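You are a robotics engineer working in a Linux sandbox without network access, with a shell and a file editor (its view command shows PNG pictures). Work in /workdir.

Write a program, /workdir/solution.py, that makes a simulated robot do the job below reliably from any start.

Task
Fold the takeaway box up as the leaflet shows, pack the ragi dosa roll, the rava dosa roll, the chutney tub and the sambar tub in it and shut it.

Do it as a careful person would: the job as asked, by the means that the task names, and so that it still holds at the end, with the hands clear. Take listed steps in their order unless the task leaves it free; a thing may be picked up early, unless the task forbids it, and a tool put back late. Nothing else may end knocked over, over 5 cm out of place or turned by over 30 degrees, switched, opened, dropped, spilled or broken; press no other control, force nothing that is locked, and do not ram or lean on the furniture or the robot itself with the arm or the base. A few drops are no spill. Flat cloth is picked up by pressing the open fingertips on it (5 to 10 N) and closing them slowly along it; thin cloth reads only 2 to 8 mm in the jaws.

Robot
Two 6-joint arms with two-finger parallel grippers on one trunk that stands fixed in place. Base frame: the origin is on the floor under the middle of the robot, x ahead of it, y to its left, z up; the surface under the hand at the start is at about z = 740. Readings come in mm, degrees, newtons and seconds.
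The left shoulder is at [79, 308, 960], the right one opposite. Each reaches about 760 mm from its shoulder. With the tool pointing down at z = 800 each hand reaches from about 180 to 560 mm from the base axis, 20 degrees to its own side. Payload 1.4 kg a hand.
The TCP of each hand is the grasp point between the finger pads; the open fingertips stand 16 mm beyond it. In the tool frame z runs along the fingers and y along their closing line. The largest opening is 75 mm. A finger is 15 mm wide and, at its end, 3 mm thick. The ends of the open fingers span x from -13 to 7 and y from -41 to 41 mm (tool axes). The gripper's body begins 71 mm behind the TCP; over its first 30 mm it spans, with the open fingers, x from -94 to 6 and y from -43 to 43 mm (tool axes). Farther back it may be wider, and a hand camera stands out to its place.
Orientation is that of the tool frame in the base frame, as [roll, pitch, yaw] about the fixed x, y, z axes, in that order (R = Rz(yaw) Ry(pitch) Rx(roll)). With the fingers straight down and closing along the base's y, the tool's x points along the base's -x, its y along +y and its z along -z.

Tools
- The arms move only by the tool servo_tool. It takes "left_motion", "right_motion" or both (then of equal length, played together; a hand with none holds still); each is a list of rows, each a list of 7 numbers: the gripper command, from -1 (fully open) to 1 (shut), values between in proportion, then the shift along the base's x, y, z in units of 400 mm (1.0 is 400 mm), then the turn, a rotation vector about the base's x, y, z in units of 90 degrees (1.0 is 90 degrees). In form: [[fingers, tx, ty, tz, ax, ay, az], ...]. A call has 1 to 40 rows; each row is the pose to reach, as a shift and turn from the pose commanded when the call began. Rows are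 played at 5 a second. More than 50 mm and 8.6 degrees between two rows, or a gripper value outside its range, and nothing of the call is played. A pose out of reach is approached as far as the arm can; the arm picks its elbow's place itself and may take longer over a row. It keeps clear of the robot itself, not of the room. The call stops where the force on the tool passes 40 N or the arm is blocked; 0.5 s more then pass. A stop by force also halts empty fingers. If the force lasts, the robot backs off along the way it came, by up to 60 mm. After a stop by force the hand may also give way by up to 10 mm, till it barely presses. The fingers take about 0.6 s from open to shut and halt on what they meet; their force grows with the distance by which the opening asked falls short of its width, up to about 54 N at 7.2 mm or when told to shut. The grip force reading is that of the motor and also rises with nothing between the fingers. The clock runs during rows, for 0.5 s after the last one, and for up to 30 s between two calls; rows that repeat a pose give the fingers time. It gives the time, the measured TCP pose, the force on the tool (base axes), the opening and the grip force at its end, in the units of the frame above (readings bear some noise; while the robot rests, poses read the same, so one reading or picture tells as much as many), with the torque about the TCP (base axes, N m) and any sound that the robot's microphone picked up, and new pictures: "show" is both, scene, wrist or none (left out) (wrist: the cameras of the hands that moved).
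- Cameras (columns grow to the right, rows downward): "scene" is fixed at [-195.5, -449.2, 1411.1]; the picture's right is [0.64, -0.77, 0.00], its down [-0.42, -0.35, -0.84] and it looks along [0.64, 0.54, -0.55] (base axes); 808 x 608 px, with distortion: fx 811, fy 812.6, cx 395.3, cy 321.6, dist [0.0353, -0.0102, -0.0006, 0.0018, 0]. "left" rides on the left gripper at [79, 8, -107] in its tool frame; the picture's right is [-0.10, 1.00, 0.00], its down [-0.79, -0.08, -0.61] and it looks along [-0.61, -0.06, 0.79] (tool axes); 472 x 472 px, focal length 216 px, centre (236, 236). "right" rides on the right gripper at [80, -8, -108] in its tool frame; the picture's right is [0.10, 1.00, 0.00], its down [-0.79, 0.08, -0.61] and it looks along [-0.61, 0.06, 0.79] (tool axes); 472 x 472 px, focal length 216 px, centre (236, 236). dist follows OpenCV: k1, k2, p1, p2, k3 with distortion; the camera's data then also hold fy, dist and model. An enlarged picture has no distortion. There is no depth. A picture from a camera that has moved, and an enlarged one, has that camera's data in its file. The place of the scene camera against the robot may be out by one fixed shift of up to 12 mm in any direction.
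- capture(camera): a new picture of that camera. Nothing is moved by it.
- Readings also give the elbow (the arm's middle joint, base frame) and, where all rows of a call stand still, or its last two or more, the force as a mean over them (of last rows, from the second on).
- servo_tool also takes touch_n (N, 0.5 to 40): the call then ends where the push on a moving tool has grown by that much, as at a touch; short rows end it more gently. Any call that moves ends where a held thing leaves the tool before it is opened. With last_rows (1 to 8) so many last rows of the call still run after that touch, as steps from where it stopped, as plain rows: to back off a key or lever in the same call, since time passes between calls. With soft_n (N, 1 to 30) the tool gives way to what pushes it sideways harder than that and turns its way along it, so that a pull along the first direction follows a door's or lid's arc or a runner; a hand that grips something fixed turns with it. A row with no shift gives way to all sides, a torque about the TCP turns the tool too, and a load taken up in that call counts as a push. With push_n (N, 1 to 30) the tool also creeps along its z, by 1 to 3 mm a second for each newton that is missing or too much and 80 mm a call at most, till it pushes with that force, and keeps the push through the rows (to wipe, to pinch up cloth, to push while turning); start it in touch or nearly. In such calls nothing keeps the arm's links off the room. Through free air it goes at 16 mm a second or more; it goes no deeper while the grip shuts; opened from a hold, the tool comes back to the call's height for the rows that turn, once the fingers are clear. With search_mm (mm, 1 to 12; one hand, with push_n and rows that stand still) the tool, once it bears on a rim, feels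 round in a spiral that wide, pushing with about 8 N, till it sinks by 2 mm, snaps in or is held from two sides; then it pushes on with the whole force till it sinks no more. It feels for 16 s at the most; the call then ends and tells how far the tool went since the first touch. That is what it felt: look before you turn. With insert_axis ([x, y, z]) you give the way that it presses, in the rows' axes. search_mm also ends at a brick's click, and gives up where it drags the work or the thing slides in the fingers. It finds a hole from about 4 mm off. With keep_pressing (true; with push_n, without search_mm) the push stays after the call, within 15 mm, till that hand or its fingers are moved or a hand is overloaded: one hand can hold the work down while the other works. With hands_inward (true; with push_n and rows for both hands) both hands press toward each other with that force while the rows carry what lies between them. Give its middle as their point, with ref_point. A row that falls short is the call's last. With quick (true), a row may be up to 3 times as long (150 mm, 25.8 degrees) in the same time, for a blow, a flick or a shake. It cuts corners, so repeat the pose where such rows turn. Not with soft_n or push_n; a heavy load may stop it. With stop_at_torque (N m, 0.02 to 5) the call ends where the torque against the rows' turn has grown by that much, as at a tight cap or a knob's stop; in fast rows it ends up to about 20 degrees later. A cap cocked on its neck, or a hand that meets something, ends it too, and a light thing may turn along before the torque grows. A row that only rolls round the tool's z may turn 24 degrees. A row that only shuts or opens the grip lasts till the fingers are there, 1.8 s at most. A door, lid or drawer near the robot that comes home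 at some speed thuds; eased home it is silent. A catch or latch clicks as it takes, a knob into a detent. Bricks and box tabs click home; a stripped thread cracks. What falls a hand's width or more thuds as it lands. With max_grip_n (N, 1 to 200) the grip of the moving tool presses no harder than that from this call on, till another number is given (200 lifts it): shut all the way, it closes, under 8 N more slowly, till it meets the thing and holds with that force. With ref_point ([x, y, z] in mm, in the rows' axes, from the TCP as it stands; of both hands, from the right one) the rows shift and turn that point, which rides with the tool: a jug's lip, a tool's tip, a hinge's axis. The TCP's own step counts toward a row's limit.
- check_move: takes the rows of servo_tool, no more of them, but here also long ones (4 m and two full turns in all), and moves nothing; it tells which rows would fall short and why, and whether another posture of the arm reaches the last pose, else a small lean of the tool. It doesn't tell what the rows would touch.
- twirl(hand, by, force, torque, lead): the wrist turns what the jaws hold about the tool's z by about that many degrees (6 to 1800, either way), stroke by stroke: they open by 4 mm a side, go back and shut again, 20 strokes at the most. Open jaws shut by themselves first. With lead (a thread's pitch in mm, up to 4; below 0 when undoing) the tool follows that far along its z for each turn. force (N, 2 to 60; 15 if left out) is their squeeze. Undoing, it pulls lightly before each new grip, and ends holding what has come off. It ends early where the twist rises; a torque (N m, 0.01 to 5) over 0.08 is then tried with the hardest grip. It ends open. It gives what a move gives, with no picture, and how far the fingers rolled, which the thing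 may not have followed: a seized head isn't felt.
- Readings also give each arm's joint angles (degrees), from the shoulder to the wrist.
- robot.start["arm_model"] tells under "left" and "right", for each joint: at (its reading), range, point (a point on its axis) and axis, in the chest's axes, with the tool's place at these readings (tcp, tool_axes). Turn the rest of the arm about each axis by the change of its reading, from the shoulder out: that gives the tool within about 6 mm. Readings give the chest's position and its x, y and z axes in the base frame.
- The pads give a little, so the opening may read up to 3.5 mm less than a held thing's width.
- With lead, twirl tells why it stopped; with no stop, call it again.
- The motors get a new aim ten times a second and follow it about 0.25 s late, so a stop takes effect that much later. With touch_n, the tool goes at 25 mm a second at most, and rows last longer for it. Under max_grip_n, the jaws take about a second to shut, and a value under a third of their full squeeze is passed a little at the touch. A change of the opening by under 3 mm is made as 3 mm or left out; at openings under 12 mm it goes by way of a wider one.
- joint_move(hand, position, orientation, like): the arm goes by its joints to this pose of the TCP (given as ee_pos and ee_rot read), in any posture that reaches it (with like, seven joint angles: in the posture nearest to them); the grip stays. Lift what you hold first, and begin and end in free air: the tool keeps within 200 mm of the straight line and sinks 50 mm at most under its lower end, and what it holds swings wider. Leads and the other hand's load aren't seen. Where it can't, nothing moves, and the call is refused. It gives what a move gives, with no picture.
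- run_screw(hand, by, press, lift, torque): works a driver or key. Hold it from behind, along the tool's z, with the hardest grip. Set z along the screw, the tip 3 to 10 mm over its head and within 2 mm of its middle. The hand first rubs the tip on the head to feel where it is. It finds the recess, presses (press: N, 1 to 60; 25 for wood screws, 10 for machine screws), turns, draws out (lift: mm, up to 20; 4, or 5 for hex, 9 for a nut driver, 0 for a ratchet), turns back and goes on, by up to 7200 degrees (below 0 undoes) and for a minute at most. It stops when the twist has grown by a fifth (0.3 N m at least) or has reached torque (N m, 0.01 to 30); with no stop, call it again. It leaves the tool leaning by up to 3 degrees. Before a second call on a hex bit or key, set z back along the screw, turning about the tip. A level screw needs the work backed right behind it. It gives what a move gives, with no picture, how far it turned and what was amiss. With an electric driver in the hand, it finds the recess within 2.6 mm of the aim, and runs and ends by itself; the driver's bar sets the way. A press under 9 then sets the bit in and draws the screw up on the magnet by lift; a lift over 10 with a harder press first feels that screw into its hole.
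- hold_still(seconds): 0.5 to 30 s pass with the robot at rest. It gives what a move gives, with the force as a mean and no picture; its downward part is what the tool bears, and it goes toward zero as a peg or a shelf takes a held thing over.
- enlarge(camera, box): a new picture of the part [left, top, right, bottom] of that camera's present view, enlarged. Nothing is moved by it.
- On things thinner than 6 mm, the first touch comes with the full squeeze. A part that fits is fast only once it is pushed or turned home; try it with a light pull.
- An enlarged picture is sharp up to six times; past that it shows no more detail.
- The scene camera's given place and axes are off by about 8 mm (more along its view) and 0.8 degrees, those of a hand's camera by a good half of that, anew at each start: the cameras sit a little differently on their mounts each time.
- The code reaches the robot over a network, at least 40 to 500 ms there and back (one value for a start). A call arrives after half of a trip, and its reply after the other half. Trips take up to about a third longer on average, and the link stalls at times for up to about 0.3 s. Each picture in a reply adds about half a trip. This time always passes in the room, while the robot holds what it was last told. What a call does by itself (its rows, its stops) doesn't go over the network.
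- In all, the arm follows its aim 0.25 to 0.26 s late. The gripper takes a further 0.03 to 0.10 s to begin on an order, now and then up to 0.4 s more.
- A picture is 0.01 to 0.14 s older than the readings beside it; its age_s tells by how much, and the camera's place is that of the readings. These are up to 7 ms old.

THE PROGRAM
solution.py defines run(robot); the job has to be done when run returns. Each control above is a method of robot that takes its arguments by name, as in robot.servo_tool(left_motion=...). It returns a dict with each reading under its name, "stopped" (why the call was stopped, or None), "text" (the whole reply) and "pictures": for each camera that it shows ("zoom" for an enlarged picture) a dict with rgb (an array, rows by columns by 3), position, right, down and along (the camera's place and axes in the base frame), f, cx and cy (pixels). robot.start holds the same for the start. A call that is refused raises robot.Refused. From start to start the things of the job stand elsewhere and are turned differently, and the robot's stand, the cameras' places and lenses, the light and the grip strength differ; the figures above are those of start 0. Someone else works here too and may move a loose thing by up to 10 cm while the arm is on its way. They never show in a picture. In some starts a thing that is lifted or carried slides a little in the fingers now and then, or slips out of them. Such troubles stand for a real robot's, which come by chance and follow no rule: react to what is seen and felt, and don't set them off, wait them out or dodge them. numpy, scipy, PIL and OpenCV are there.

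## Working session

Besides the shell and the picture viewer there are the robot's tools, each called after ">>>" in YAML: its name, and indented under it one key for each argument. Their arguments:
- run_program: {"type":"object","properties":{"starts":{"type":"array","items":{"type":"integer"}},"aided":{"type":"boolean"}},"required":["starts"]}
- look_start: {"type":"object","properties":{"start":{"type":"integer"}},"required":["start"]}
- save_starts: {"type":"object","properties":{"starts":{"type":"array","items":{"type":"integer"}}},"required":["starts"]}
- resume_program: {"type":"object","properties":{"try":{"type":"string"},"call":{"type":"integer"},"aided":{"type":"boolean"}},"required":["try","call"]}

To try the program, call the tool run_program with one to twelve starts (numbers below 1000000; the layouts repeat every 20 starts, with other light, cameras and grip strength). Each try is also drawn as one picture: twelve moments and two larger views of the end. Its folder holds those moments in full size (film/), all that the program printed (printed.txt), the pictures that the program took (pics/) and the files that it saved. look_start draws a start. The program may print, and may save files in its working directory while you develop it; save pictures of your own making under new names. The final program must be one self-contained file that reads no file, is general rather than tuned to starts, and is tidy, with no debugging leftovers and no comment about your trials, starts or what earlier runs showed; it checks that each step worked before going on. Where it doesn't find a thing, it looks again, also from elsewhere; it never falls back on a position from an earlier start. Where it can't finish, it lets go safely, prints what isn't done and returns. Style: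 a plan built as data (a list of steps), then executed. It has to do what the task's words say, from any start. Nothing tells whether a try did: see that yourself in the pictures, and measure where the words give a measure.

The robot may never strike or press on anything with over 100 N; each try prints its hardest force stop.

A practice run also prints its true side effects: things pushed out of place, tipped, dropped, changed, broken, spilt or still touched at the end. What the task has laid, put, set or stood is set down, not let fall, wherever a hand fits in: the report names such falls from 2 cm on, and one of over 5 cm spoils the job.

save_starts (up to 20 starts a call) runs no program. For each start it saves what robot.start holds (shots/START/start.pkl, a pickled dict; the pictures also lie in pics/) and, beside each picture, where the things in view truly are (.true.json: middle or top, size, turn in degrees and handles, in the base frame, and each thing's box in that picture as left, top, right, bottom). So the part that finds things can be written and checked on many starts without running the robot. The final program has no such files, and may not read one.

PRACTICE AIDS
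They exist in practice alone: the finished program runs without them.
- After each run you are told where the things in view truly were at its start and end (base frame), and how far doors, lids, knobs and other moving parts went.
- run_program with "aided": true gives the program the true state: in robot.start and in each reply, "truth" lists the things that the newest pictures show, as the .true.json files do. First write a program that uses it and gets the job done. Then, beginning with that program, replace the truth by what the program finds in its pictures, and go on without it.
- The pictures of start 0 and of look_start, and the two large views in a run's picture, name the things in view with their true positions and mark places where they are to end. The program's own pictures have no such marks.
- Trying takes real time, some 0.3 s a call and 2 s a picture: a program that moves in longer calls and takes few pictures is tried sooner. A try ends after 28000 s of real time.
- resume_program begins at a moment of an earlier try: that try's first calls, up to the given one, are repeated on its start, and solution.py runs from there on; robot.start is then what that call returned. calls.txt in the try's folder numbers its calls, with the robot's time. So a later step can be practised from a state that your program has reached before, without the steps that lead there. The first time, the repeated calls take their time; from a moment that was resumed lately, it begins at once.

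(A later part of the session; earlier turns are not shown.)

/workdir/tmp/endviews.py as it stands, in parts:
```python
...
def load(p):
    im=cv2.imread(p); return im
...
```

View /workdir/tmp/end0.png

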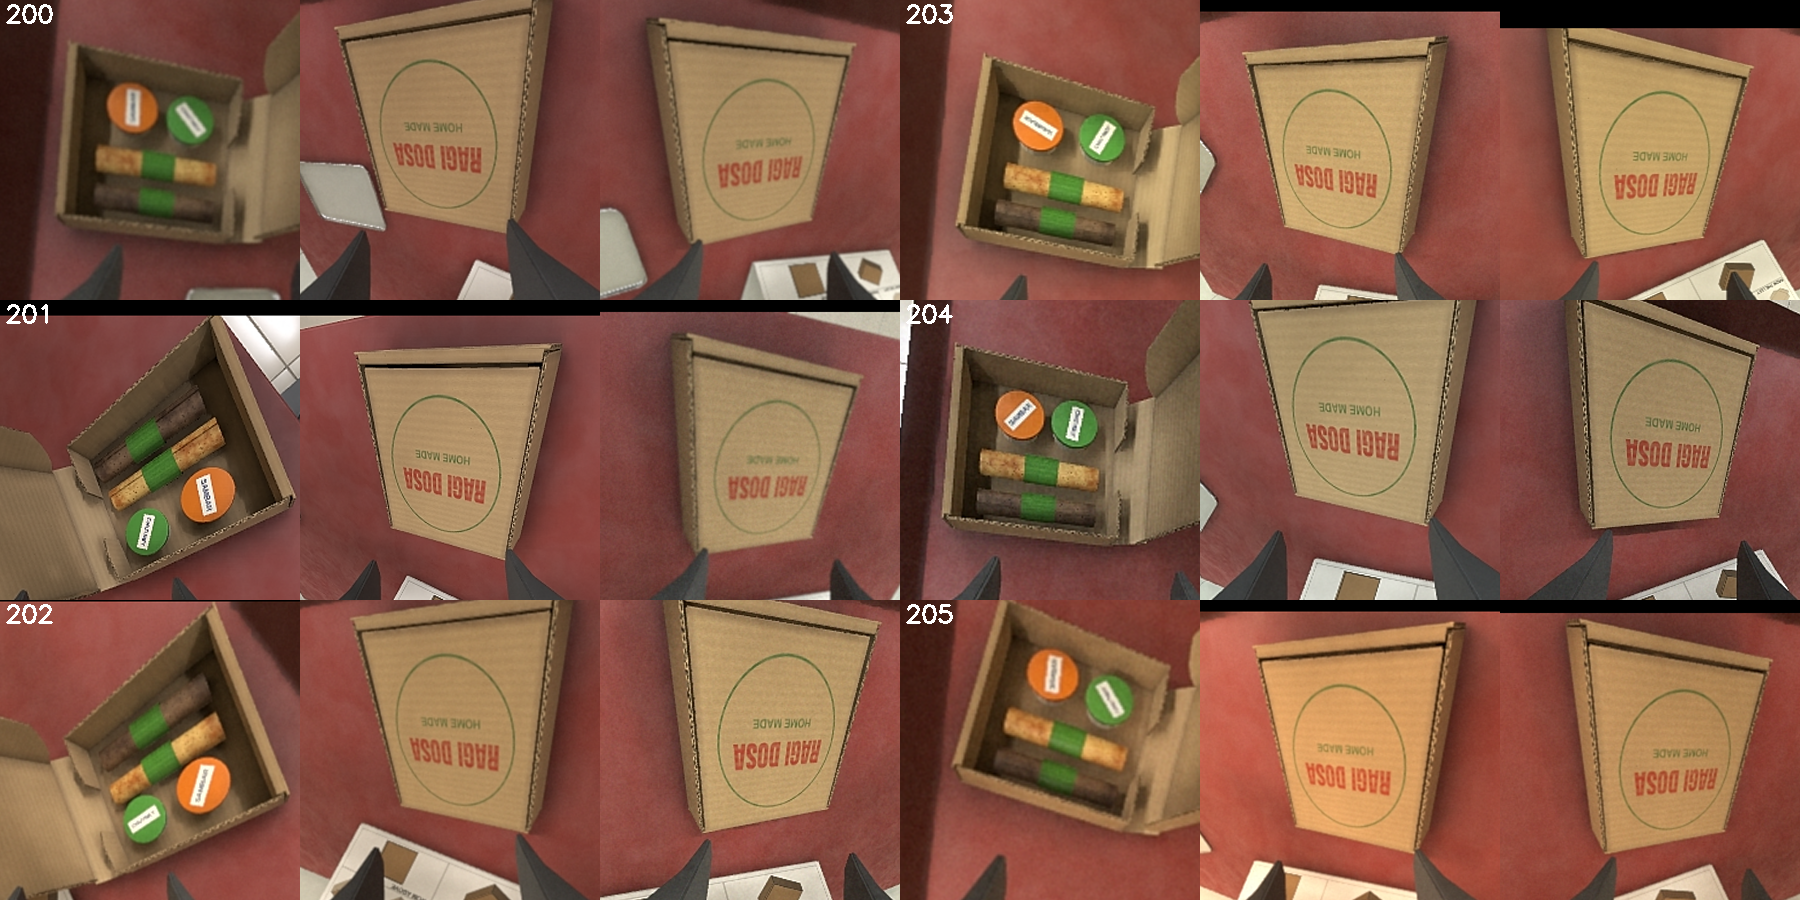

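View /workdir/tmp/end1.png

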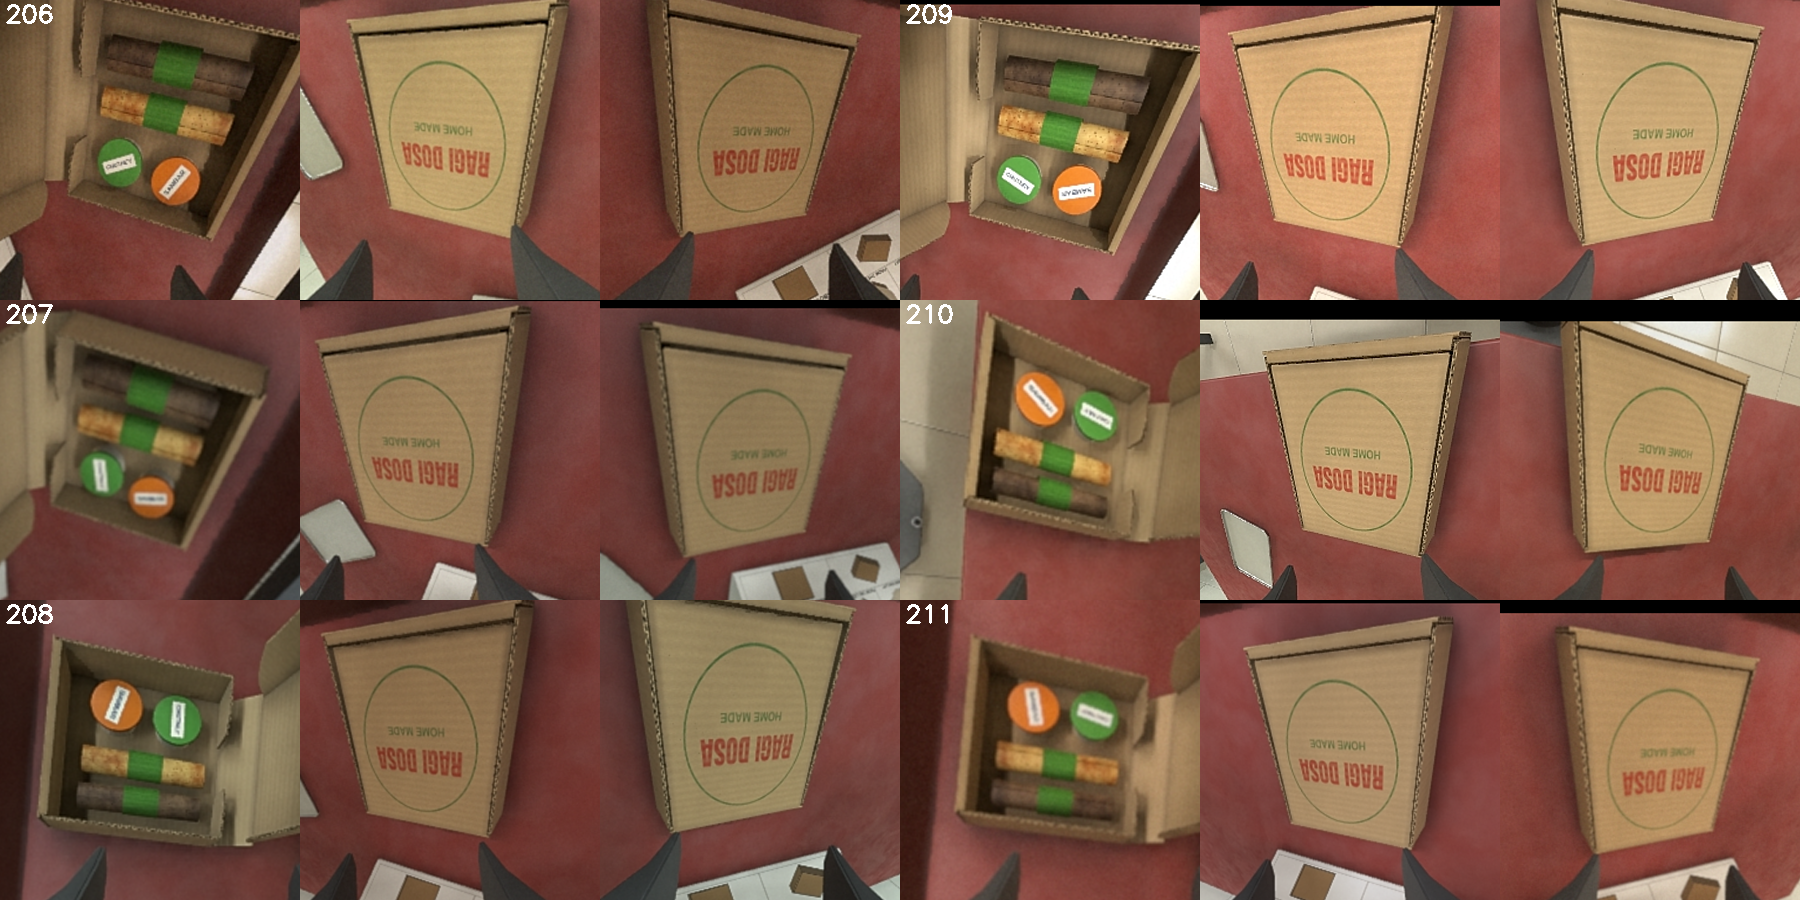

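>>> run_program:
  starts: [212,213,214,215,216,217,218,219]

```text
start 212: the program ran to its end; ended at 1670 s after 838 calls; force stops 1, the hardest at 40 N; side effects: none; picture: runs/110_start212/film.png
truly, at the start (base frame, mm): takeaway box middle [393.0, 252.0, 741.0], turned 178.0 degrees; ragi dosa roll middle [677.0, -238.0, 756.0], turned -45.0 degrees; takeaway box inside top [393.0, 250.0, 743.0], turned 178.0 degrees; rava dosa roll middle [718.0, -282.0, 756.0], turned -48.0 degrees; chutney tub middle [636.0, 567.0, 754.0], turned 77.0 degrees; sambar tub middle [352.0, 560.0, 754.0], turned -38.0 degrees; takeaway box right lid wing middle [277.0, 11.0, 741.0], turned to 0.0 degrees (shut 90.0, open 0.0); takeaway box lid middle [385.0, 11.0, 741.0], turned to 0.0 degrees (shut 90.0, open 0.0); takeaway box lid flap middle [381.0, -103.0, 741.0], turned to 0.0 degrees (shut 90.0, open 0.0); takeaway box right front ear middle [279.0, 378.0, 741.0], turned to -0.0 degrees (shut 90.0, open 0.0); takeaway box right side middle [275.0, 256.0, 741.0], turned to 0.0 degrees (shut 90.0, open 0.0); takeaway box right back ear middle [271.0, 133.0, 741.0], turned to 0.0 degrees (shut 90.0, open 0.0); takeaway box front wall middle [397.0, 375.0, 741.0], turned to -0.0 degrees (shut 90.0, open 0.0); takeaway box wall top middle [398.0, 405.0, 741.0], turned to -0.0 degrees (shut 90.0, open 0.0); takeaway box back wall middle [389.0, 129.0, 741.0], turned to -0.0 degrees (shut 90.0, open 0.0); takeaway box inner wall middle [399.0, 434.0, 741.0], turned to -0.0 degrees (shut 90.0, open 0.0)
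truly, at the end (base frame, mm): takeaway box right side middle [369.0, -93.0, 768.0], turned to 89.4 degrees (shut 90.0, open 0.0); takeaway box right lid wing middle [371.0, -89.0, 771.0], turned to 88.0 degrees (shut 90.0, open 0.0); takeaway box left side middle [364.0, 90.0, 768.0], turned to 90.5 degrees (shut 90.0, open 0.0); takeaway box left lid wing middle [366.0, 87.0, 771.0], turned to 88.1 degrees (shut 90.0, open 0.0); takeaway box wall top middle [273.0, -4.0, 795.0], turned to 85.1 degrees (shut 90.0, open 0.0); takeaway box lid middle [371.0, -1.0, 792.0], turned to 91.5 degrees (shut 90.0, open 0.0); takeaway box inner wall middle [277.0, -3.0, 769.0], turned to 94.1 degrees (shut 90.0, open 0.0); takeaway box lid flap middle [280.0, -3.0, 768.0], turned to 88.8 degrees (shut 90.0, open 0.0); takeaway box front wall middle [269.0, -4.0, 768.0], turned to 89.5 degrees (shut 90.0, open 0.0); steel dosa platter middle [699.0, -261.0, 744.0], turned -47.0 degrees
truly, parts that move: takeaway box right lid wing turns from 90 (shut) to 0 (open) degrees: 0 at the start, -2.1 to 131.7 on the way, 88 at the end; takeaway box lid turns from 90 (shut) to 0 (open) degrees: 0 at the start, -1.5 to 91.5 on the way, 91.5 at the end; takeaway box lid flap turns from 90 (shut) to 0 (open) degrees: 0 at the start, -22 to 122.2 on the way, 88.8 at the end; takeaway box right front ear turns from 90 (shut) to 0 (open) degrees: -0 at the start, -78.9 to 162.7 on the way, 89.6 at the end; takeaway box right side turns from 90 (shut) to 0 (open) degrees: 0 at the start, 0 to 162 on the way, 89.4 at the end; takeaway box right back ear turns from 90 (shut) to 0 (open) degrees: 0 at the start, -78.8 to 161.6 on the way, 91.7 at the end; takeaway box front wall turns from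 90 (shut) to 0 (open) degrees: -0 at the start, -0.1 to 90.5 on the way, 89.5 at the end; takeaway box wall top turns from 90 (shut) to 0 (open) degrees: -0 at the start, -0 to 98 on the way, 85.1 at the end
right side: stopped in row 11 (right hand): the force on the tool passed its limit at 40 N (the readings are from after the stop); the commanded pose is now the measured one
front wall: the finger jams against the front
The box is folded, packed and shut.

start 213: the program ran to its end; ended at 1608 s after 766 calls; force stops 1, the hardest at 40 N; side effects: none; picture: runs/110_start213/film.png
truly, at the start (base frame, mm): takeaway box middle [446.0, 59.0, 741.0], turned 149.0 degrees; ragi dosa roll middle [571.0, -518.0, 756.0], turned -151.0 degrees; takeaway box inside top [445.0, 57.0, 743.0], turned 149.0 degrees; rava dosa roll middle [518.0, -545.0, 756.0], turned -154.0 degrees; chutney tub middle [397.0, 349.0, 754.0], turned 160.0 degrees; sambar tub middle [618.0, 323.0, 754.0], turned -48.0 degrees; takeaway box right side middle [345.0, 119.0, 741.0], turned to 0.0 degrees (shut 90.0, open 0.0); takeaway box right back ear middle [282.0, 14.0, 741.0], turned to 0.0 degrees (shut 90.0, open 0.0); takeaway box right front ear middle [407.0, 224.0, 741.0], turned to -0.0 degrees (shut 90.0, open 0.0); takeaway box back wall middle [383.0, -47.0, 741.0], turned to -0.0 degrees (shut 90.0, open 0.0); takeaway box front wall middle [509.0, 165.0, 741.0], turned to -0.0 degrees (shut 90.0, open 0.0); takeaway box wall top middle [524.0, 190.0, 741.0], turned to -0.0 degrees (shut 90.0, open 0.0); takeaway box right lid wing middle [229.0, -97.0, 741.0], turned to 0.0 degrees (shut 90.0, open 0.0); takeaway box inner wall middle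 [539.0, 216.0, 741.0], turned to -0.0 degrees (shut 90.0, open 0.0); takeaway box lid flap middle [265.0, -246.0, 741.0], turned to 0.0 degrees (shut 90.0, open 0.0); takeaway box left side middle [548.0, -2.0, 741.0], turned to 0.0 degrees (shut 90.0, open 0.0)
truly, at the end (base frame, mm): takeaway box middle [350.0, -2.0, 741.0], turned -90.0 degrees; steel dosa platter middle [546.0, -531.0, 744.0], turned -153.0 degrees; takeaway box left side middle [350.0, 90.0, 768.0], turned to 90.0 degrees (shut 90.0, open 0.0); takeaway box right side middle [351.0, -93.0, 768.0], turned to 89.3 degrees (shut 90.0, open 0.0); takeaway box left lid wing middle [351.0, 86.0, 772.0], turned to 88.1 degrees (shut 90.0, open 0.0); takeaway box right lid wing middle [352.0, -89.0, 772.0], turned to 88.0 degrees (shut 90.0, open 0.0); takeaway box wall top middle [257.0, -2.0, 795.0], turned to 90.1 degrees (shut 90.0, open 0.0); takeaway box lid middle [355.0, -1.0, 793.0], turned to 90.6 degrees (shut 90.0, open 0.0); takeaway box lid flap middle [264.0, -2.0, 769.0], turned to 89.7 degrees (shut 90.0, open 0.0); takeaway box inner wall middle [261.0, -2.0, 768.0], turned to 89.1 degrees (shut 90.0, open 0.0); takeaway box front wall middle [253.0, -2.0, 768.0], turned to 89.5 degrees (shut 90.0, open 0.0)
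truly, parts that move: takeaway box right side turns from 90 (shut) to 0 (open) degrees: 0 at the start, 0 to 161.9 on the way, 89.3 at the end; takeaway box right back ear turns from 90 (shut) to 0 (open) degrees: 0 at the start, -78.8 to 161.5 on the way, 90.2 at the end; takeaway box right front ear turns from 90 (shut) to 0 (open) degrees: -0 at the start, -78.9 to 162.7 on the way, 89.6 at the end; takeaway box back wall turns from 90 (shut) to 0 (open) degrees: -0 at the start, -3 to 90.5 on the way, 90.4 at the end; takeaway box front wall turns from 90 (shut) to 0 (open) degrees: -0 at the start, -0 to 90.6 on the way, 89.5 at the end; takeaway box wall top turns from 90 (shut) to 0 (open) degrees: -0 at the start, -0 to 98.2 on the way, 90.1 at the end; takeaway box right lid wing turns from 90 (shut) to 0 (open) degrees: 0 at the start, -2.3 to 133.5 on the way, 88 at the end; takeaway box inner wall turns from 90 (shut) to 0 (open) degrees: -0 at the start, -0 to 111.3 on the way, 89.1 at the end
left lid wing: stopped in row 6 (right hand): the force on the tool passed its limit at 40 N (the readings are from after the stop); the commanded pose is now the measured one
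left lid wing: the box is not where it was
The box is folded, packed and shut.

start 214: the program ran to its end; ended at 1982 s after 862 calls; force stops 1, the hardest at 40 N; side effects: none; picture: runs/110_start214/film.png
truly, at the start (base frame, mm): takeaway box middle [349.0, 89.0, 741.0], turned -172.0 degrees; ragi dosa roll middle [450.0, -392.0, 756.0], turned -126.0 degrees; takeaway box inside top [350.0, 87.0, 743.0], turned -172.0 degrees; rava dosa roll middle [413.0, -440.0, 756.0], turned -129.0 degrees; chutney tub middle [236.0, 367.0, 754.0], turned -177.0 degrees; sambar tub middle [341.0, 463.0, 754.0], turned -121.0 degrees; takeaway box front wall middle [333.0, 211.0, 741.0], turned to -0.0 degrees (shut 90.0, open 0.0); takeaway box wall top middle [329.0, 240.0, 741.0], turned to -0.0 degrees (shut 90.0, open 0.0); takeaway box inner wall middle [325.0, 270.0, 741.0], turned to -0.0 degrees (shut 90.0, open 0.0); takeaway box left front ear middle [450.0, 225.0, 741.0], turned to -0.0 degrees (shut 90.0, open 0.0); takeaway box right front ear middle [216.0, 195.0, 741.0], turned to -0.0 degrees (shut 90.0, open 0.0); takeaway box left side middle [466.0, 104.0, 741.0], turned to 0.0 degrees (shut 90.0, open 0.0); takeaway box right side middle [232.0, 73.0, 741.0], turned to 0.0 degrees (shut 90.0, open 0.0); steel dosa platter middle [431.0, -416.0, 744.0], turned -128.0 degrees; takeaway box back wall middle [365.0, -34.0, 741.0], turned to -0.0 degrees (shut 90.0, open 0.0); takeaway box lid flap middle [396.0, -263.0, 741.0], turned to 0.0 degrees (shut 90.0, open 0.0)
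truly, at the end (base frame, mm): takeaway box middle [355.0, 1.0, 741.0], turned -92.0 degrees; takeaway box inside top [357.0, 1.0, 743.0], turned -92.0 degrees; steel dosa platter middle [431.0, -416.0, 744.0], turned -128.0 degrees; takeaway box left side middle [358.0, 93.0, 768.0], turned to 89.4 degrees (shut 90.0, open 0.0); takeaway box left lid wing middle [360.0, 89.0, 771.0], turned to 88.0 degrees (shut 90.0, open 0.0); takeaway box right side middle [352.0, -90.0, 768.0], turned to 90.0 degrees (shut 90.0, open 0.0); takeaway box right lid wing middle [354.0, -86.0, 771.0], turned to 88.1 degrees (shut 90.0, open 0.0); takeaway box wall top middle [261.0, 4.0, 795.0], turned to 90.0 degrees (shut 90.0, open 0.0); takeaway box lid middle [360.0, 1.0, 792.0], turned to 91.5 degrees (shut 90.0, open 0.0); takeaway box inner wall middle [265.0, 4.0, 768.0], turned to 89.2 degrees (shut 90.0, open 0.0); takeaway box front wall middle [258.0, 5.0, 768.0], turned to 89.5 degrees (shut 90.0, open 0.0); takeaway box lid flap middle [269.0, 4.0, 766.0], turned to 88.8 degrees (shut 90.0, open 0.0)
truly, parts that move: takeaway box front wall turns from 90 (shut) to 0 (open) degrees: -0 at the start, -0 to 90.5 on the way, 89.5 at the end; takeaway box wall top turns from 90 (shut) to 0 (open) degrees: -0 at the start, -0.1 to 98.2 on the way, 90 at the end; takeaway box inner wall turns from 90 (shut) to 0 (open) degrees: -0 at the start, -0 to 110.1 on the way, 89.2 at the end; takeaway box left front ear turns from 90 (shut) to 0 (open) degrees: -0 at the start, -73 to 152.7 on the way, 89.6 at the end; takeaway box right front ear turns from 90 (shut) to 0 (open) degrees: -0 at the start, -78.9 to 162.8 on the way, 89.6 at the end; takeaway box left side turns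 from 90 (shut) to 0 (open) degrees: 0 at the start, 0 to 160.3 on the way, 89.4 at the end; takeaway box right side turns from 90 (shut) to 0 (open) degrees: 0 at the start, 0 to 161.9 on the way, 90 at the end; takeaway box back wall turns from 90 (shut) to 0 (open) degrees: -0 at the start, -3 to 90.5 on the way, 90.4 at the end
right side: the finger rode over the wall's edge
right side: the finger rode over the wall's edge
right side: the finger slipped off the wall's edge
right side: stopped in row 2 (right hand): the force on the tool passed its limit at 40 N (the readings are from after the stop); the commanded pose is now the measured one
The box is folded, packed and shut.

start 215: the program ran to its end; ended at 1998 s after 820 calls; force stops 0; side effects: none; picture: runs/110_start215/film.png
truly, at the start (base frame, mm): takeaway box middle [303.0, 106.0, 741.0], turned -169.0 degrees; ragi dosa roll middle [453.0, -520.0, 756.0], turned 41.0 degrees; takeaway box inside top [303.0, 104.0, 743.0], turned -169.0 degrees; rava dosa roll middle [500.0, -482.0, 756.0], turned 38.0 degrees; chutney tub middle [419.0, 357.0, 754.0], turned 10.0 degrees; sambar tub middle [637.0, 362.0, 754.0], turned -13.0 degrees; takeaway box left side middle [419.0, 129.0, 741.0], turned to 0.0 degrees (shut 90.0, open 0.0); takeaway box left front ear middle [394.0, 249.0, 741.0], turned to -0.0 degrees (shut 90.0, open 0.0); takeaway box front wall middle [279.0, 227.0, 741.0], turned to -0.0 degrees (shut 90.0, open 0.0); takeaway box wall top middle [273.0, 256.0, 741.0], turned to -0.0 degrees (shut 90.0, open 0.0); steel dosa platter middle [477.0, -501.0, 744.0], turned 39.0 degrees; takeaway box inner wall middle [267.0, 285.0, 741.0], turned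 to -0.0 degrees (shut 90.0, open 0.0); takeaway box left back ear middle [443.0, 9.0, 741.0], turned to 0.0 degrees (shut 90.0, open 0.0); takeaway box back wall middle [327.0, -15.0, 741.0], turned to -0.0 degrees (shut 90.0, open 0.0); takeaway box right side middle [187.0, 83.0, 741.0], turned to 0.0 degrees (shut 90.0, open 0.0); takeaway box right front ear middle [163.0, 203.0, 741.0], turned to -0.0 degrees (shut 90.0, open 0.0)
truly, at the end (base frame, mm): takeaway box middle [351.0, 1.0, 741.0], turned -92.0 degrees; steel dosa platter middle [477.0, -501.0, 744.0], turned 39.0 degrees; takeaway box left side middle [353.0, 92.0, 768.0], turned to 89.8 degrees (shut 90.0, open 0.0); takeaway box left lid wing middle [355.0, 88.0, 771.0], turned to 88.1 degrees (shut 90.0, open 0.0); takeaway box right side middle [348.0, -91.0, 768.0], turned to 89.9 degrees (shut 90.0, open 0.0); takeaway box right lid wing middle [349.0, -87.0, 771.0], turned to 88.1 degrees (shut 90.0, open 0.0); takeaway box wall top middle [257.0, 4.0, 795.0], turned to 90.1 degrees (shut 90.0, open 0.0); takeaway box lid middle [355.0, 1.0, 792.0], turned to 91.0 degrees (shut 90.0, open 0.0); takeaway box inner wall middle [261.0, 4.0, 768.0], turned to 89.1 degrees (shut 90.0, open 0.0); takeaway box lid flap middle [264.0, 3.0, 768.0], turned to 89.3 degrees (shut 90.0, open 0.0); takeaway box front wall middle [254.0, 4.0, 768.0], turned to 89.5 degrees (shut 90.0, open 0.0)
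truly, parts that move: takeaway box left side turns from 90 (shut) to 0 (open) degrees: 0 at the start, 0 to 161 on the way, 89.8 at the end; takeaway box left front ear turns from 90 (shut) to 0 (open) degrees: -0 at the start, -73.8 to 157.6 on the way, 89.6 at the end; takeaway box front wall turns from 90 (shut) to 0 (open) degrees: -0 at the start, -0 to 90.5 on the way, 89.5 at the end; takeaway box wall top turns from 90 (shut) to 0 (open) degrees: -0 at the start, -0.1 to 98.2 on the way, 90.1 at the end; takeaway box inner wall turns from 90 (shut) to 0 (open) degrees: -0 at the start, -0.1 to 111.6 on the way, 89.1 at the end; takeaway box left back ear turns from 90 (shut) to 0 (open) degrees: 0 at the start, -77.8 to 160.5 on the way, 90 at the end; takeaway box back wall turns from 90 (shut) to 0 (open) degrees: -0 at the start, -2.9 to 90.5 on the way, 90.5 at the end; takeaway box right side turns from 90 (shut) to 0 (open) degrees: 0 at the start, 0 to 161.9 on the way, 89.9 at the end
right lid wing: the right lid wing is not in the jaws
chutney tub: the chutney tub is not where it was
The box is folded, packed and shut.

start 216: the program ran to its end; ended at 1177 s after 623 calls; force stops 0; side effects: none; picture: runs/110_start216/film.png
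truly, at the start (base frame, mm): takeaway box middle [391.0, 134.0, 741.0], turned 169.0 degrees; ragi dosa roll middle [312.0, -281.0, 756.0], turned -106.0 degrees; takeaway box inside top [391.0, 132.0, 743.0], turned 169.0 degrees; rava dosa roll middle [293.0, -338.0, 756.0], turned -109.0 degrees; chutney tub middle [237.0, 361.0, 754.0], turned 75.0 degrees; sambar tub middle [566.0, 422.0, 754.0], turned -52.0 degrees; takeaway box right front ear middle [299.0, 277.0, 741.0], turned to -0.0 degrees (shut 90.0, open 0.0); takeaway box right back ear middle [251.0, 37.0, 741.0], turned to 0.0 degrees (shut 90.0, open 0.0); takeaway box right lid wing middle [237.0, -85.0, 741.0], turned to 0.0 degrees (shut 90.0, open 0.0); takeaway box front wall middle [415.0, 255.0, 741.0], turned to -0.0 degrees (shut 90.0, open 0.0); takeaway box wall top middle [421.0, 284.0, 741.0], turned to -0.0 degrees (shut 90.0, open 0.0); takeaway box back wall middle [367.0, 13.0, 741.0], turned to -0.0 degrees (shut 90.0, open 0.0); takeaway box lid middle [344.0, -103.0, 741.0], turned to 0.0 degrees (shut 90.0, open 0.0); takeaway box inner wall middle [427.0, 313.0, 741.0], turned to -0.0 degrees (shut 90.0, open 0.0); takeaway box right side middle [275.0, 157.0, 741.0], turned to 0.0 degrees (shut 90.0, open 0.0); takeaway box lid flap middle [321.0, -214.0, 741.0], turned to 0.0 degrees (shut 90.0, open 0.0)
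truly, at the end (base frame, mm): takeaway box middle [387.0, 120.0, 741.0], turned 179.0 degrees; ragi dosa roll middle [312.0, -281.0, 756.0], turned -106.0 degrees; takeaway box inside top [387.0, 118.0, 743.0], turned 179.0 degrees; rava dosa roll middle [293.0, -338.0, 756.0], turned -109.0 degrees; chutney tub middle [237.0, 361.0, 754.0], turned 75.0 degrees; sambar tub middle [566.0, 422.0, 754.0], turned -52.0 degrees; steel dosa platter middle [303.0, -310.0, 744.0], turned -108.0 degrees; takeaway box wall top middle [389.0, 213.0, 795.0], turned to 83.5 degrees (shut 90.0, open 0.0); takeaway box front wall middle [389.0, 217.0, 768.0], turned to 89.5 degrees (shut 90.0, open 0.0); takeaway box inner wall middle [389.0, 209.0, 769.0], turned to 95.7 degrees (shut 90.0, open 0.0); takeaway box right side middle [295.0, 122.0, 768.0], turned to 89.2 degrees (shut 90.0, open 0.0); takeaway box lid flap middle [382.0, -65.0, 951.0], turned to 0.0 degrees (shut 90.0, open 0.0); takeaway box right lid wing middle [275.0, -44.0, 843.0], turned to -1.3 degrees (shut 90.0, open 0.0); takeaway box left side middle [478.0, 118.0, 768.0], turned to 89.6 degrees (shut 90.0, open 0.0); takeaway box lid middle [383.0, -45.0, 840.0], turned to 71.4 degrees (shut 90.0, open 0.0); takeaway box right back ear middle [322.0, 28.0, 768.0], turned to 89.8 degrees (shut 90.0, open 0.0)
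truly, parts that move: takeaway box right front ear turns from 90 (shut) to 0 (open) degrees: -0 at the start, -74.2 to 162.6 on the way, 89.6 at the end; takeaway box right back ear turns from 90 (shut) to 0 (open) degrees: 0 at the start, -78.9 to 162.7 on the way, 89.8 at the end; takeaway box right lid wing turns from 90 (shut) to 0 (open) degrees: 0 at the start, -6.6 to 0 on the way, -1.3 at the end; takeaway box front wall turns from 90 (shut) to 0 (open) degrees: -0 at the start, -0 to 90.5 on the way, 89.5 at the end; takeaway box wall top turns from 90 (shut) to 0 (open) degrees: -0 at the start, -0 to 98 on the way, 83.5 at the end; takeaway box back wall turns from 90 (shut) to 0 (open) degrees: -0 at the start, -0.5 to 25.6 on the way, 8.4 at the end; takeaway box lid turns from 90 (shut) to 0 (open) degrees: 0 at the start, -1.6 to 126.8 on the way, 71.4 at the end; takeaway box inner wall turns from 90 (shut) to 0 (open) degrees: -0 at the start, -0 to 110.2 on the way, 95.7 at the end
Stopped, as it did not come out as it should. Not done: raise the back wall and the lid; fold the lid's wings; fold the lid's flap; pack the ragi dosa roll; pack the rava dosa roll; pack the chutney tub; pack the sambar tub; lower the lid, wings inside; shut the lid, flap inside

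start 217: the program ran to its end; ended at 1365 s after 690 calls; force stops 0; side effects: none; picture: runs/110_start217/film.png
truly, at the start (base frame, mm): takeaway box middle [338.0, -127.0, 741.0], turned 20.0 degrees; ragi dosa roll middle [330.0, -481.0, 756.0], turned -19.0 degrees; takeaway box inside top [337.0, -126.0, 743.0], turned 20.0 degrees; rava dosa roll middle [386.0, -502.0, 756.0], turned -22.0 degrees; chutney tub middle [357.0, 353.0, 754.0], turned 21.0 degrees; sambar tub middle [540.0, 306.0, 754.0], turned 11.0 degrees; takeaway box front wall middle [379.0, -244.0, 741.0], turned to -0.0 degrees (shut 90.0, open 0.0); takeaway box left front ear middle [267.0, -282.0, 741.0], turned to -0.0 degrees (shut 90.0, open 0.0); takeaway box wall top middle [389.0, -272.0, 741.0], turned to -0.0 degrees (shut 90.0, open 0.0); takeaway box inner wall middle [399.0, -299.0, 741.0], turned to -0.0 degrees (shut 90.0, open 0.0); takeaway box left side middle [226.0, -167.0, 741.0], turned to 0.0 degrees (shut 90.0, open 0.0); takeaway box right front ear middle [490.0, -203.0, 741.0], turned to -0.0 degrees (shut 90.0, open 0.0); takeaway box right side middle [449.0, -88.0, 741.0], turned to 0.0 degrees (shut 90.0, open 0.0); takeaway box back wall middle [296.0, -11.0, 741.0], turned to -0.0 degrees (shut 90.0, open 0.0); takeaway box left back ear middle [185.0, -51.0, 741.0], turned to 0.0 degrees (shut 90.0, open 0.0); takeaway box lid flap middle [219.0, 207.0, 741.0], turned to 0.0 degrees (shut 90.0, open 0.0)
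truly, at the end (base frame, mm): takeaway box middle [370.0, -13.0, 741.0], turned -91.0 degrees; steel dosa platter middle [358.0, -492.0, 744.0], turned -21.0 degrees; takeaway box right side middle [368.0, -105.0, 768.0], turned to 89.4 degrees (shut 90.0, open 0.0); takeaway box right lid wing middle [370.0, -101.0, 772.0], turned to 88.0 degrees (shut 90.0, open 0.0); takeaway box left side middle [372.0, 79.0, 768.0], turned to 89.3 degrees (shut 90.0, open 0.0); takeaway box left lid wing middle [374.0, 75.0, 772.0], turned to 88.0 degrees (shut 90.0, open 0.0); takeaway box wall top middle [277.0, -11.0, 795.0], turned to 84.7 degrees (shut 90.0, open 0.0); takeaway box lid middle [375.0, -13.0, 793.0], turned to 91.2 degrees (shut 90.0, open 0.0); takeaway box lid flap middle [284.0, -11.0, 769.0], turned to 89.0 degrees (shut 90.0, open 0.0); takeaway box inner wall middle [281.0, -11.0, 769.0], turned to 94.5 degrees (shut 90.0, open 0.0); takeaway box front wall middle [273.0, -11.0, 768.0], turned to 89.5 degrees (shut 90.0, open 0.0); takeaway box back wall middle [467.0, -15.0, 768.0], turned to 89.8 degrees (shut 90.0, open 0.0)
truly, parts that move: takeaway box front wall turns from 90 (shut) to 0 (open) degrees: -0 at the start, -0 to 90.5 on the way, 89.5 at the end; takeaway box left front ear turns from 90 (shut) to 0 (open) degrees: -0 at the start, -78.9 to 163.2 on the way, 89.6 at the end; takeaway box wall top turns from 90 (shut) to 0 (open) degrees: -0 at the start, -0.1 to 97.6 on the way, 84.7 at the end; takeaway box inner wall turns from 90 (shut) to 0 (open) degrees: -0 at the start, -0 to 105.4 on the way, 94.5 at the end; takeaway box left side turns from 90 (shut) to 0 (open) degrees: 0 at the start, 0 to 161.9 on the way, 89.3 at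 the end; takeaway box right front ear turns from 90 (shut) to 0 (open) degrees: -0 at the start, -78.8 to 155.1 on the way, 89.6 at the end; takeaway box right side turns from 90 (shut) to 0 (open) degrees: 0 at the start, 0 to 161.7 on the way, 89.4 at the end; takeaway box back wall turns from 90 (shut) to 0 (open) degrees: -0 at the start, -3 to 90.5 on the way, 89.8 at the end
The box is folded, packed and shut.

start 218: the program ran to its end; ended at 1616 s after 746 calls; force stops 0; side effects: none; picture: runs/110_start218/film.png
truly, at the start (base frame, mm): takeaway box middle [391.0, 151.0, 741.0], turned 148.0 degrees; ragi dosa roll middle [405.0, -401.0, 756.0], turned -173.0 degrees; takeaway box inside top [390.0, 150.0, 743.0], turned 148.0 degrees; rava dosa roll middle [345.0, -406.0, 756.0], turned -176.0 degrees; chutney tub middle [389.0, 494.0, 754.0], turned 30.0 degrees; sambar tub middle [556.0, 358.0, 754.0], turned -9.0 degrees; steel dosa platter middle [375.0, -404.0, 744.0], turned -175.0 degrees; takeaway box right front ear middle [357.0, 318.0, 741.0], turned to -0.0 degrees (shut 90.0, open 0.0); takeaway box inner wall middle [489.0, 305.0, 741.0], turned to -0.0 degrees (shut 90.0, open 0.0); takeaway box lid flap middle [200.0, -148.0, 741.0], turned to 0.0 degrees (shut 90.0, open 0.0); takeaway box wall top middle [473.0, 280.0, 741.0], turned to -0.0 degrees (shut 90.0, open 0.0); takeaway box right side middle [291.0, 214.0, 741.0], turned to 0.0 degrees (shut 90.0, open 0.0); takeaway box front wall middle [457.0, 255.0, 741.0], turned to -0.0 degrees (shut 90.0, open 0.0); takeaway box left lid wing middle [350.0, -113.0, 741.0], turned to 0.0 degrees (shut 90.0, open 0.0)
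truly, at the end (base frame, mm): steel dosa platter middle [375.0, -404.0, 744.0], turned -175.0 degrees; takeaway box right side middle [352.0, -105.0, 768.0], turned to 89.7 degrees (shut 90.0, open 0.0); takeaway box right lid wing middle [353.0, -101.0, 772.0], turned to 88.0 degrees (shut 90.0, open 0.0); takeaway box left side middle [366.0, 78.0, 768.0], turned to 89.3 degrees (shut 90.0, open 0.0); takeaway box left lid wing middle [367.0, 74.0, 772.0], turned to 88.0 degrees (shut 90.0, open 0.0); takeaway box wall top middle [266.0, -6.0, 795.0], turned to 89.6 degrees (shut 90.0, open 0.0); takeaway box lid middle [363.0, -14.0, 793.0], turned to 90.3 degrees (shut 90.0, open 0.0); takeaway box lid flap middle [273.0, -7.0, 770.0], turned to 90.0 degrees (shut 90.0, open 0.0); takeaway box inner wall middle [269.0, -7.0, 768.0], turned to 89.6 degrees (shut 90.0, open 0.0); takeaway box front wall middle [262.0, -6.0, 768.0], turned to 89.5 degrees (shut 90.0, open 0.0); takeaway box back wall middle [455.0, -21.0, 768.0], turned to 90.4 degrees (shut 90.0, open 0.0)
truly, parts that move: takeaway box right front ear turns from 90 (shut) to 0 (open) degrees: -0 at the start, -71.7 to 160.9 on the way, 89.6 at the end; takeaway box inner wall turns from 90 (shut) to 0 (open) degrees: -0 at the start, -0 to 109.9 on the way, 89.6 at the end; takeaway box lid flap turns from 90 (shut) to 0 (open) degrees: 0 at the start, -25 to 111.1 on the way, 90 at the end; takeaway box wall top turns from 90 (shut) to 0 (open) degrees: -0 at the start, -0 to 98.2 on the way, 89.6 at the end; takeaway box right side turns from 90 (shut) to 0 (open) degrees: 0 at the start, 0 to 160.3 on the way, 89.7 at the end; takeaway box front wall turns from 90 (shut) to 0 (open) degrees: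 -0 at the start, -0 to 90.5 on the way, 89.5 at the end; takeaway box left lid wing turns from 90 (shut) to 0 (open) degrees: 0 at the start, 0 to 128.4 on the way, 88 at the end; takeaway box lid turns from 90 (shut) to 0 (open) degrees: 0 at the start, -1.5 to 90.3 on the way, 90.3 at the end
The box is folded, packed and shut.

start 219: the program ran to its end; ended at 1794 s after 881 calls; force stops 2, the hardest at 40 N; side effects: dosa box roll is still touched; picture: runs/110_start219/film.png
truly, at the start (base frame, mm): takeaway box middle [349.0, 138.0, 741.0], turned 173.0 degrees; ragi dosa roll middle [309.0, -444.0, 756.0], turned 100.0 degrees; takeaway box inside top [349.0, 136.0, 743.0], turned 173.0 degrees; rava dosa roll middle [301.0, -384.0, 756.0], turned 97.0 degrees; chutney tub middle [538.0, 378.0, 754.0], turned 66.0 degrees; sambar tub middle [231.0, 498.0, 754.0], turned -67.0 degrees; steel dosa platter middle [305.0, -414.0, 744.0], turned 98.0 degrees; takeaway box lid flap middle [303.0, -214.0, 741.0], turned to 0.0 degrees (shut 90.0, open 0.0); takeaway box right front ear middle [248.0, 275.0, 741.0], turned to -0.0 degrees (shut 90.0, open 0.0); takeaway box inner wall middle [372.0, 319.0, 741.0], turned to -0.0 degrees (shut 90.0, open 0.0); takeaway box wall top middle [369.0, 290.0, 741.0], turned to -0.0 degrees (shut 90.0, open 0.0); takeaway box front wall middle [365.0, 260.0, 741.0], turned to -0.0 degrees (shut 90.0, open 0.0); takeaway box lid middle [318.0, -101.0, 741.0], turned to 0.0 degrees (shut 90.0, open 0.0); takeaway box left lid wing middle [424.0, -119.0, 741.0], turned to 0.0 degrees (shut 90.0, open 0.0); takeaway box right side middle [232.0, 153.0, 741.0], turned to 0.0 degrees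 (shut 90.0, open 0.0); takeaway box right lid wing middle [210.0, -91.0, 741.0], turned to 0.0 degrees (shut 90.0, open 0.0)
truly, at the end (base frame, mm): takeaway box middle [179.0, 77.0, 741.0], turned -73.0 degrees; ragi dosa roll middle [203.0, 25.0, 755.0], turned 107.0 degrees; takeaway box inside top [181.0, 78.0, 743.0], turned -73.0 degrees; rava dosa roll middle [191.0, 70.0, 755.0], turned 107.0 degrees; chutney tub middle [215.0, 129.0, 757.0], turned 53.0 degrees; sambar tub middle [142.0, 108.0, 757.0], turned -160.0 degrees; steel dosa platter middle [305.0, -414.0, 744.0], turned 98.0 degrees; takeaway box left lid wing middle [271.0, 208.0, 877.0], turned to 61.5 degrees (shut 90.0, open 0.0); takeaway box lid middle [317.0, 121.0, 871.0], turned to 35.7 degrees (shut 90.0, open 0.0); takeaway box left back ear middle [251.0, 165.0, 768.0], turned to 86.2 degrees (shut 90.0, open 0.0); takeaway box lid flap middle [310.0, 118.0, 973.0], turned to 66.8 degrees (shut 90.0, open 0.0); takeaway box left side middle [151.0, 165.0, 768.0], turned to 89.1 degrees (shut 90.0, open 0.0); takeaway box back wall middle [289.0, 112.0, 761.0], turned to 46.8 degrees (shut 90.0, open 0.0); takeaway box right lid wing middle [328.0, 24.0, 877.0], turned to 66.2 degrees (shut 90.0, open 0.0); takeaway box right back ear middle [287.0, 46.0, 768.0], turned to 88.6 degrees (shut 90.0, open 0.0); takeaway box right side middle [207.0, -11.0, 768.0], turned to 89.1 degrees (shut 90.0, open 0.0)
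truly, parts that move: takeaway box lid flap turns from 90 (shut) to 0 (open) degrees: 0 at the start, -14.8 to 121.8 on the way, 66.8 at the end; takeaway box right front ear turns from 90 (shut) to 0 (open) degrees: -0 at the start, -72.7 to 163 on the way, 89.6 at the end; takeaway box inner wall turns from 90 (shut) to 0 (open) degrees: -0 at the start, -0 to 109.7 on the way, 90.4 at the end; takeaway box wall top turns from 90 (shut) to 0 (open) degrees: -0 at the start, -0.1 to 98.2 on the way, 88.8 at the end; takeaway box front wall turns from 90 (shut) to 0 (open) degrees: -0 at the start, -0 to 90.5 on the way, 89.5 at the end; takeaway box lid turns from 90 (shut) to 0 (open) degrees: 0 at the start, -1.6 to 77.3 on the way, 35.7 at the end; takeaway box left lid wing turns from 90 (shut) to 0 (open) degrees: 0 at the start, 0 to 126 on the way, 61.5 at the end; takeaway box right side turns from 90 (shut) to 0 (open) degrees: 0 at the start, 0 to 160.7 on the way, 89.1 at the end
right side: stopped in row 3 (right hand): the force on the tool passed its limit at 40 N (the readings are from after the stop); the commanded pose is now the measured one
right side: the finger slipped off the wall's edge
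right side: stopped in row 2 (right hand): the force on the tool passed its limit at 40 N (the readings are from after the stop); the commanded pose is now the measured one
left lid wing: the left hand fell short
left lid wing: the left hand fell short
lid: there is no place for the box where the hands can do this
lid: there is no place for the box where the hands can do this
lid: there is no place for the box where the hands can do this
lid: there is no place for the box where the hands can do this
lid: there is no place for the box where the hands can do this
Stopped, as it did not come out as it should. Not done: lower the lid, wings inside; shut the lid, flap inside
```

```bash
cd /workdir; python3 - <<'E'
import pickle,numpy as np
np.set_printoptions(precision=1,suppress=True)
for run in ('108_start160','108_start162'):
    L=pickle.load(open(f'runs/{run}/log.pkl','rb'))
    for i,(rows,r) in enumerate(L):
        if r.get('stopped') and 'force' in r['stopped']:
            print(run,i,r['t'],r['stopped'][:60])
            for rows2,r2 in L[i-4:i+1]:
                print('   ',r2['t'],{h:(len(w),w[-1][0],w[-1][2]) for h,w in rows2.items()},[(h,r2[h+'_ee_pos'],r2[h+'_wrist_force']) for h in rows2])
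E
grep -n "lane" runs/108_start160/detail.txt | sed -n 10,48p | cut -c1-110
```

```text
108_start160 65 150.0 stopped in row 1 (left hand): the force on the tool passed i
    145.1 {'left': (3, array([365.5, 216.8, 770. ]), 25), 'right': (3, array([369. , 111.3, 703.8]), 0)} [('left', [352.3, 224.3, 786.5], [-3.9, 3.2, 11.7]), ('right', [380.2, 146.9, 757.7], [2.4, -3.1, 24.6])]
    146.3 {'left': (2, array([371.9, 214.3, 762.8]), 25), 'right': (2, array([369. , 111.3, 703.8]), 0)} [('left', [355.6, 223.0, 781.4], [-4.4, 3.7, 19.9]), ('right', [380.3, 147.0, 757.7], [0.8, -3.6, 23.0])]
    147.6 {'left': (2, array([368.7, 219.3, 750.3]), 25), 'right': (2, array([369. , 111.3, 703.8]), 0)} [('left', [359.2, 222.7, 772.5], [-1.4, 4.5, 24.2]), ('right', [380.3, 147.1, 757.6], [2.1, -3.7, 24.2])]
    148.8 {'left': (2, array([365.1, 222.9, 742.4]), 25), 'right': (2, array([369. , 111.3, 703.8]), 0)} [('left', [354.4, 223.4, 767.1], [-0.9, 3.1, 35.6]), ('right', [380.4, 147.1, 757.6], [2.6, -3.6, 23.5])]
    150.0 {'left': (1, array([360.1, 227.8, 738.4]), 25), 'right': (1, array([369. , 111.3, 703.8]), 0)} [('left', [358.4, 222.0, 772.8], [-0.7, 1.9, 20.1]), ('right', [383.8, 152.9, 764.8], [2.0, -0.1, 4.9])]
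108_start162 53 123.0 stopped in row 3 (right hand): the force on the tool passed 
    117.2 {'left': (10, array([297.2,  80.9, 761.4]), 75.0), 'right': (10, array([416. , -46.7, 712.9]), 0)} [('left', [287.9, 96.7, 775.0], [1.9, -0.6, -2.4]), ('right', [399.5, -28.0, 756.5], [0.4, -1.9, 24.6])]
    118.7 {'left': (4, array([297.9,  83. , 737.9]), 75.0), 'right': (4, array([416. , -46.7, 712.9]), 0)} [('left', [287.9, 97.5, 756.0], [-1.2, 2.2, 16.9]), ('right', [399.6, -28.0, 756.5], [0.9, -1.3, 23.7])]
    120.5 {'left': (4, array([323. ,  69.4, 741.2]), 75.0), 'right': (4, array([409.5, -44.9, 714.2]), 0)} [('left', [290.7, 96.3, 755.3], [-5.3, 5.2, 14.8]), ('right', [398.3, -28.2, 756.5], [2.3, -2.1, 23.1])]
    121.5 {'left': (1, array([320.7,  69.3, 748.1]), 75.0), 'right': (1, array([401.8, -42.8, 716. ]), 0)} [('left', [288.7, 96.3, 757.4], [0.9, 2.3, 9.3]), ('right', [396.4, -28.4, 756.0], [7.3, -2.1, 24.2])]
    123.0 {'left': (3, array([345.8,  55.2, 759.4]), 75.0), 'right': (3, array([390.4, -39.7, 719. ]), 0)} [('left', [303.9, 89.3, 759.6], [-0.5, 0.7, -0.1]), ('right', [394.3, -24.1, 761.8], [5.9, 1.4, 2.5])]
108_start162 365 819.8 stopped in row 1 (right hand): the force on the tool passed 
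    814.4 {'left': (2, array([429.3,  38.5, 749.8]), 30)} [('left', [418.7, 67.6, 770.3], [0.2, 5.4, 6.8])]
    815.6 {'left': (2, array([429.3,  38.5, 749.9]), 30)} [('left', [418.6, 67.6, 768.7], [-5.0, 9.3, 7.9])]
    817.5 {'left': (3, array([429.6,  45.5, 752.3]), 22)} [('left', [419.9, 70.3, 769.4], [3.3, 1.9, 2.6])]
    818.8 {'left': (3, array([430.2,  49.7, 752.3]), 14)} [('left', [420.2, 72.9, 769.6], [-1.3, 5.7, 3.7])]
    819.8 {'left': (3, array([431.4,  57. , 752.2]), 0)} [('left', [420.9, 76.7, 770.6], [-2.5, 1.6, -0.6])]
26:[59 t=116]    lane -67,6 F2,-21 
27:[60 t=118]    lane -67,3 F2,-17 
28:[61 t=119]    lane -67,1 F2,-18 
29:[62 t=120]    lane -67,2 F3,-29 
30:[63 t=122]    lane -72,0 F1,-11 
31:[64 t=123]    lane -72,0 F5,-11 
32:[65 t=124]    lane -56,1 F6,-5 
33:[66 t=126]    lane -58,0 F14,-16 
34:[67 t=129]    lane -73,21 F2,-5 rs=8
35:[68 t=130]    lane -74,1 F2,-16 rs=8
36:[69 t=132]    lane -74,0 F6,-14 rs=8
37:[70 t=133]    lane -54,1 F6,-10 rs=8
38:[71 t=135]    lane -57,0 F14,-20 rs=7
39:[72 t=136]    lane -53,13 F13,-4 rs=22
40:[73 t=137]    lane -46,26 F13,-1 rs=37
41:[74 t=138]    lane -40,34 F11,-3 rs=48
42:[75 t=140]    lane -31,38 F11,-0 rs=62
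43:[76 t=141]    lane 4,40 F8,5 rs=102
44:[77 t=142]    lane 13,38 F8,5 rs=117
45:[78 t=144]    lane 24,33 F8,3 rs=132
46:[79 t=145]    lane 31,30 F5,-0 rbe=-9 rfe=-9 rs=140
47:[80 t=146]    lane 34,26 F7,-8 rbe=-27 rfe=-27 rs=147
48:[81 t=148]    lane 39,18 F6,-13 rbe=-74 rfe=-70 rs=160
49:[82 t=149]    lane 35,13 F6,-21 rbe=-76 rfe=-70 rs=161
56:[117 t=223]    lane -65,27 F-0,-3 rbe=-41 rfe=-38 rs=90
57:[118 t=224]    lane -65,21 F-0,-3 rbe=-41 rfe=-38 rs=90
58:[119 t=225]    lane -64,19 F-0,-3 rbe=-41 rfe=-38 rs=90
59:[120 t=226]    lane -65,15 F0,-1 rbe=-41 rfe=-38 rs=90
60:[121 t=228]    lane -64,13 F0,-1 rbe=-41 rfe=-38 rs=90
61:[122 t=229]    lane -64,12 F0,-2 rbe=-41 rfe=-38 rs=90
62:[123 t=230]    lane -65,10 F0,-2 rbe=-41 rfe=-38 rs=90
63:[124 t=231]    lane -65,8 F0,-2 rbe=-41 rfe=-38 rs=90
64:[125 t=233]    lane -65,7 F-0,-2 rbe=-41 rfe=-38 rs=90
65:[126 t=234]    lane -65,5 F-0,-3 rbe=-41 rfe=-38 rs=90
66:[127 t=235]    lane -63,3 F-0,-2 rbe=-41 rfe=-38 rs=90
67:[128 t=236]    lane -64,1 F-0,-3 rbe=-41 rfe=-38 rs=90
68:[129 t=238]    lane -64,1 F-0,-5 rbe=-41 rfe=-38 rs=90
69:[130 t=239]    lane -64,1 F-1,-6 rbe=-41 rfe=-38 rs=90
70:[131 t=240]    lane -64,1 F-0,-4 rbe=-41 rfe=-38 rs=90
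```

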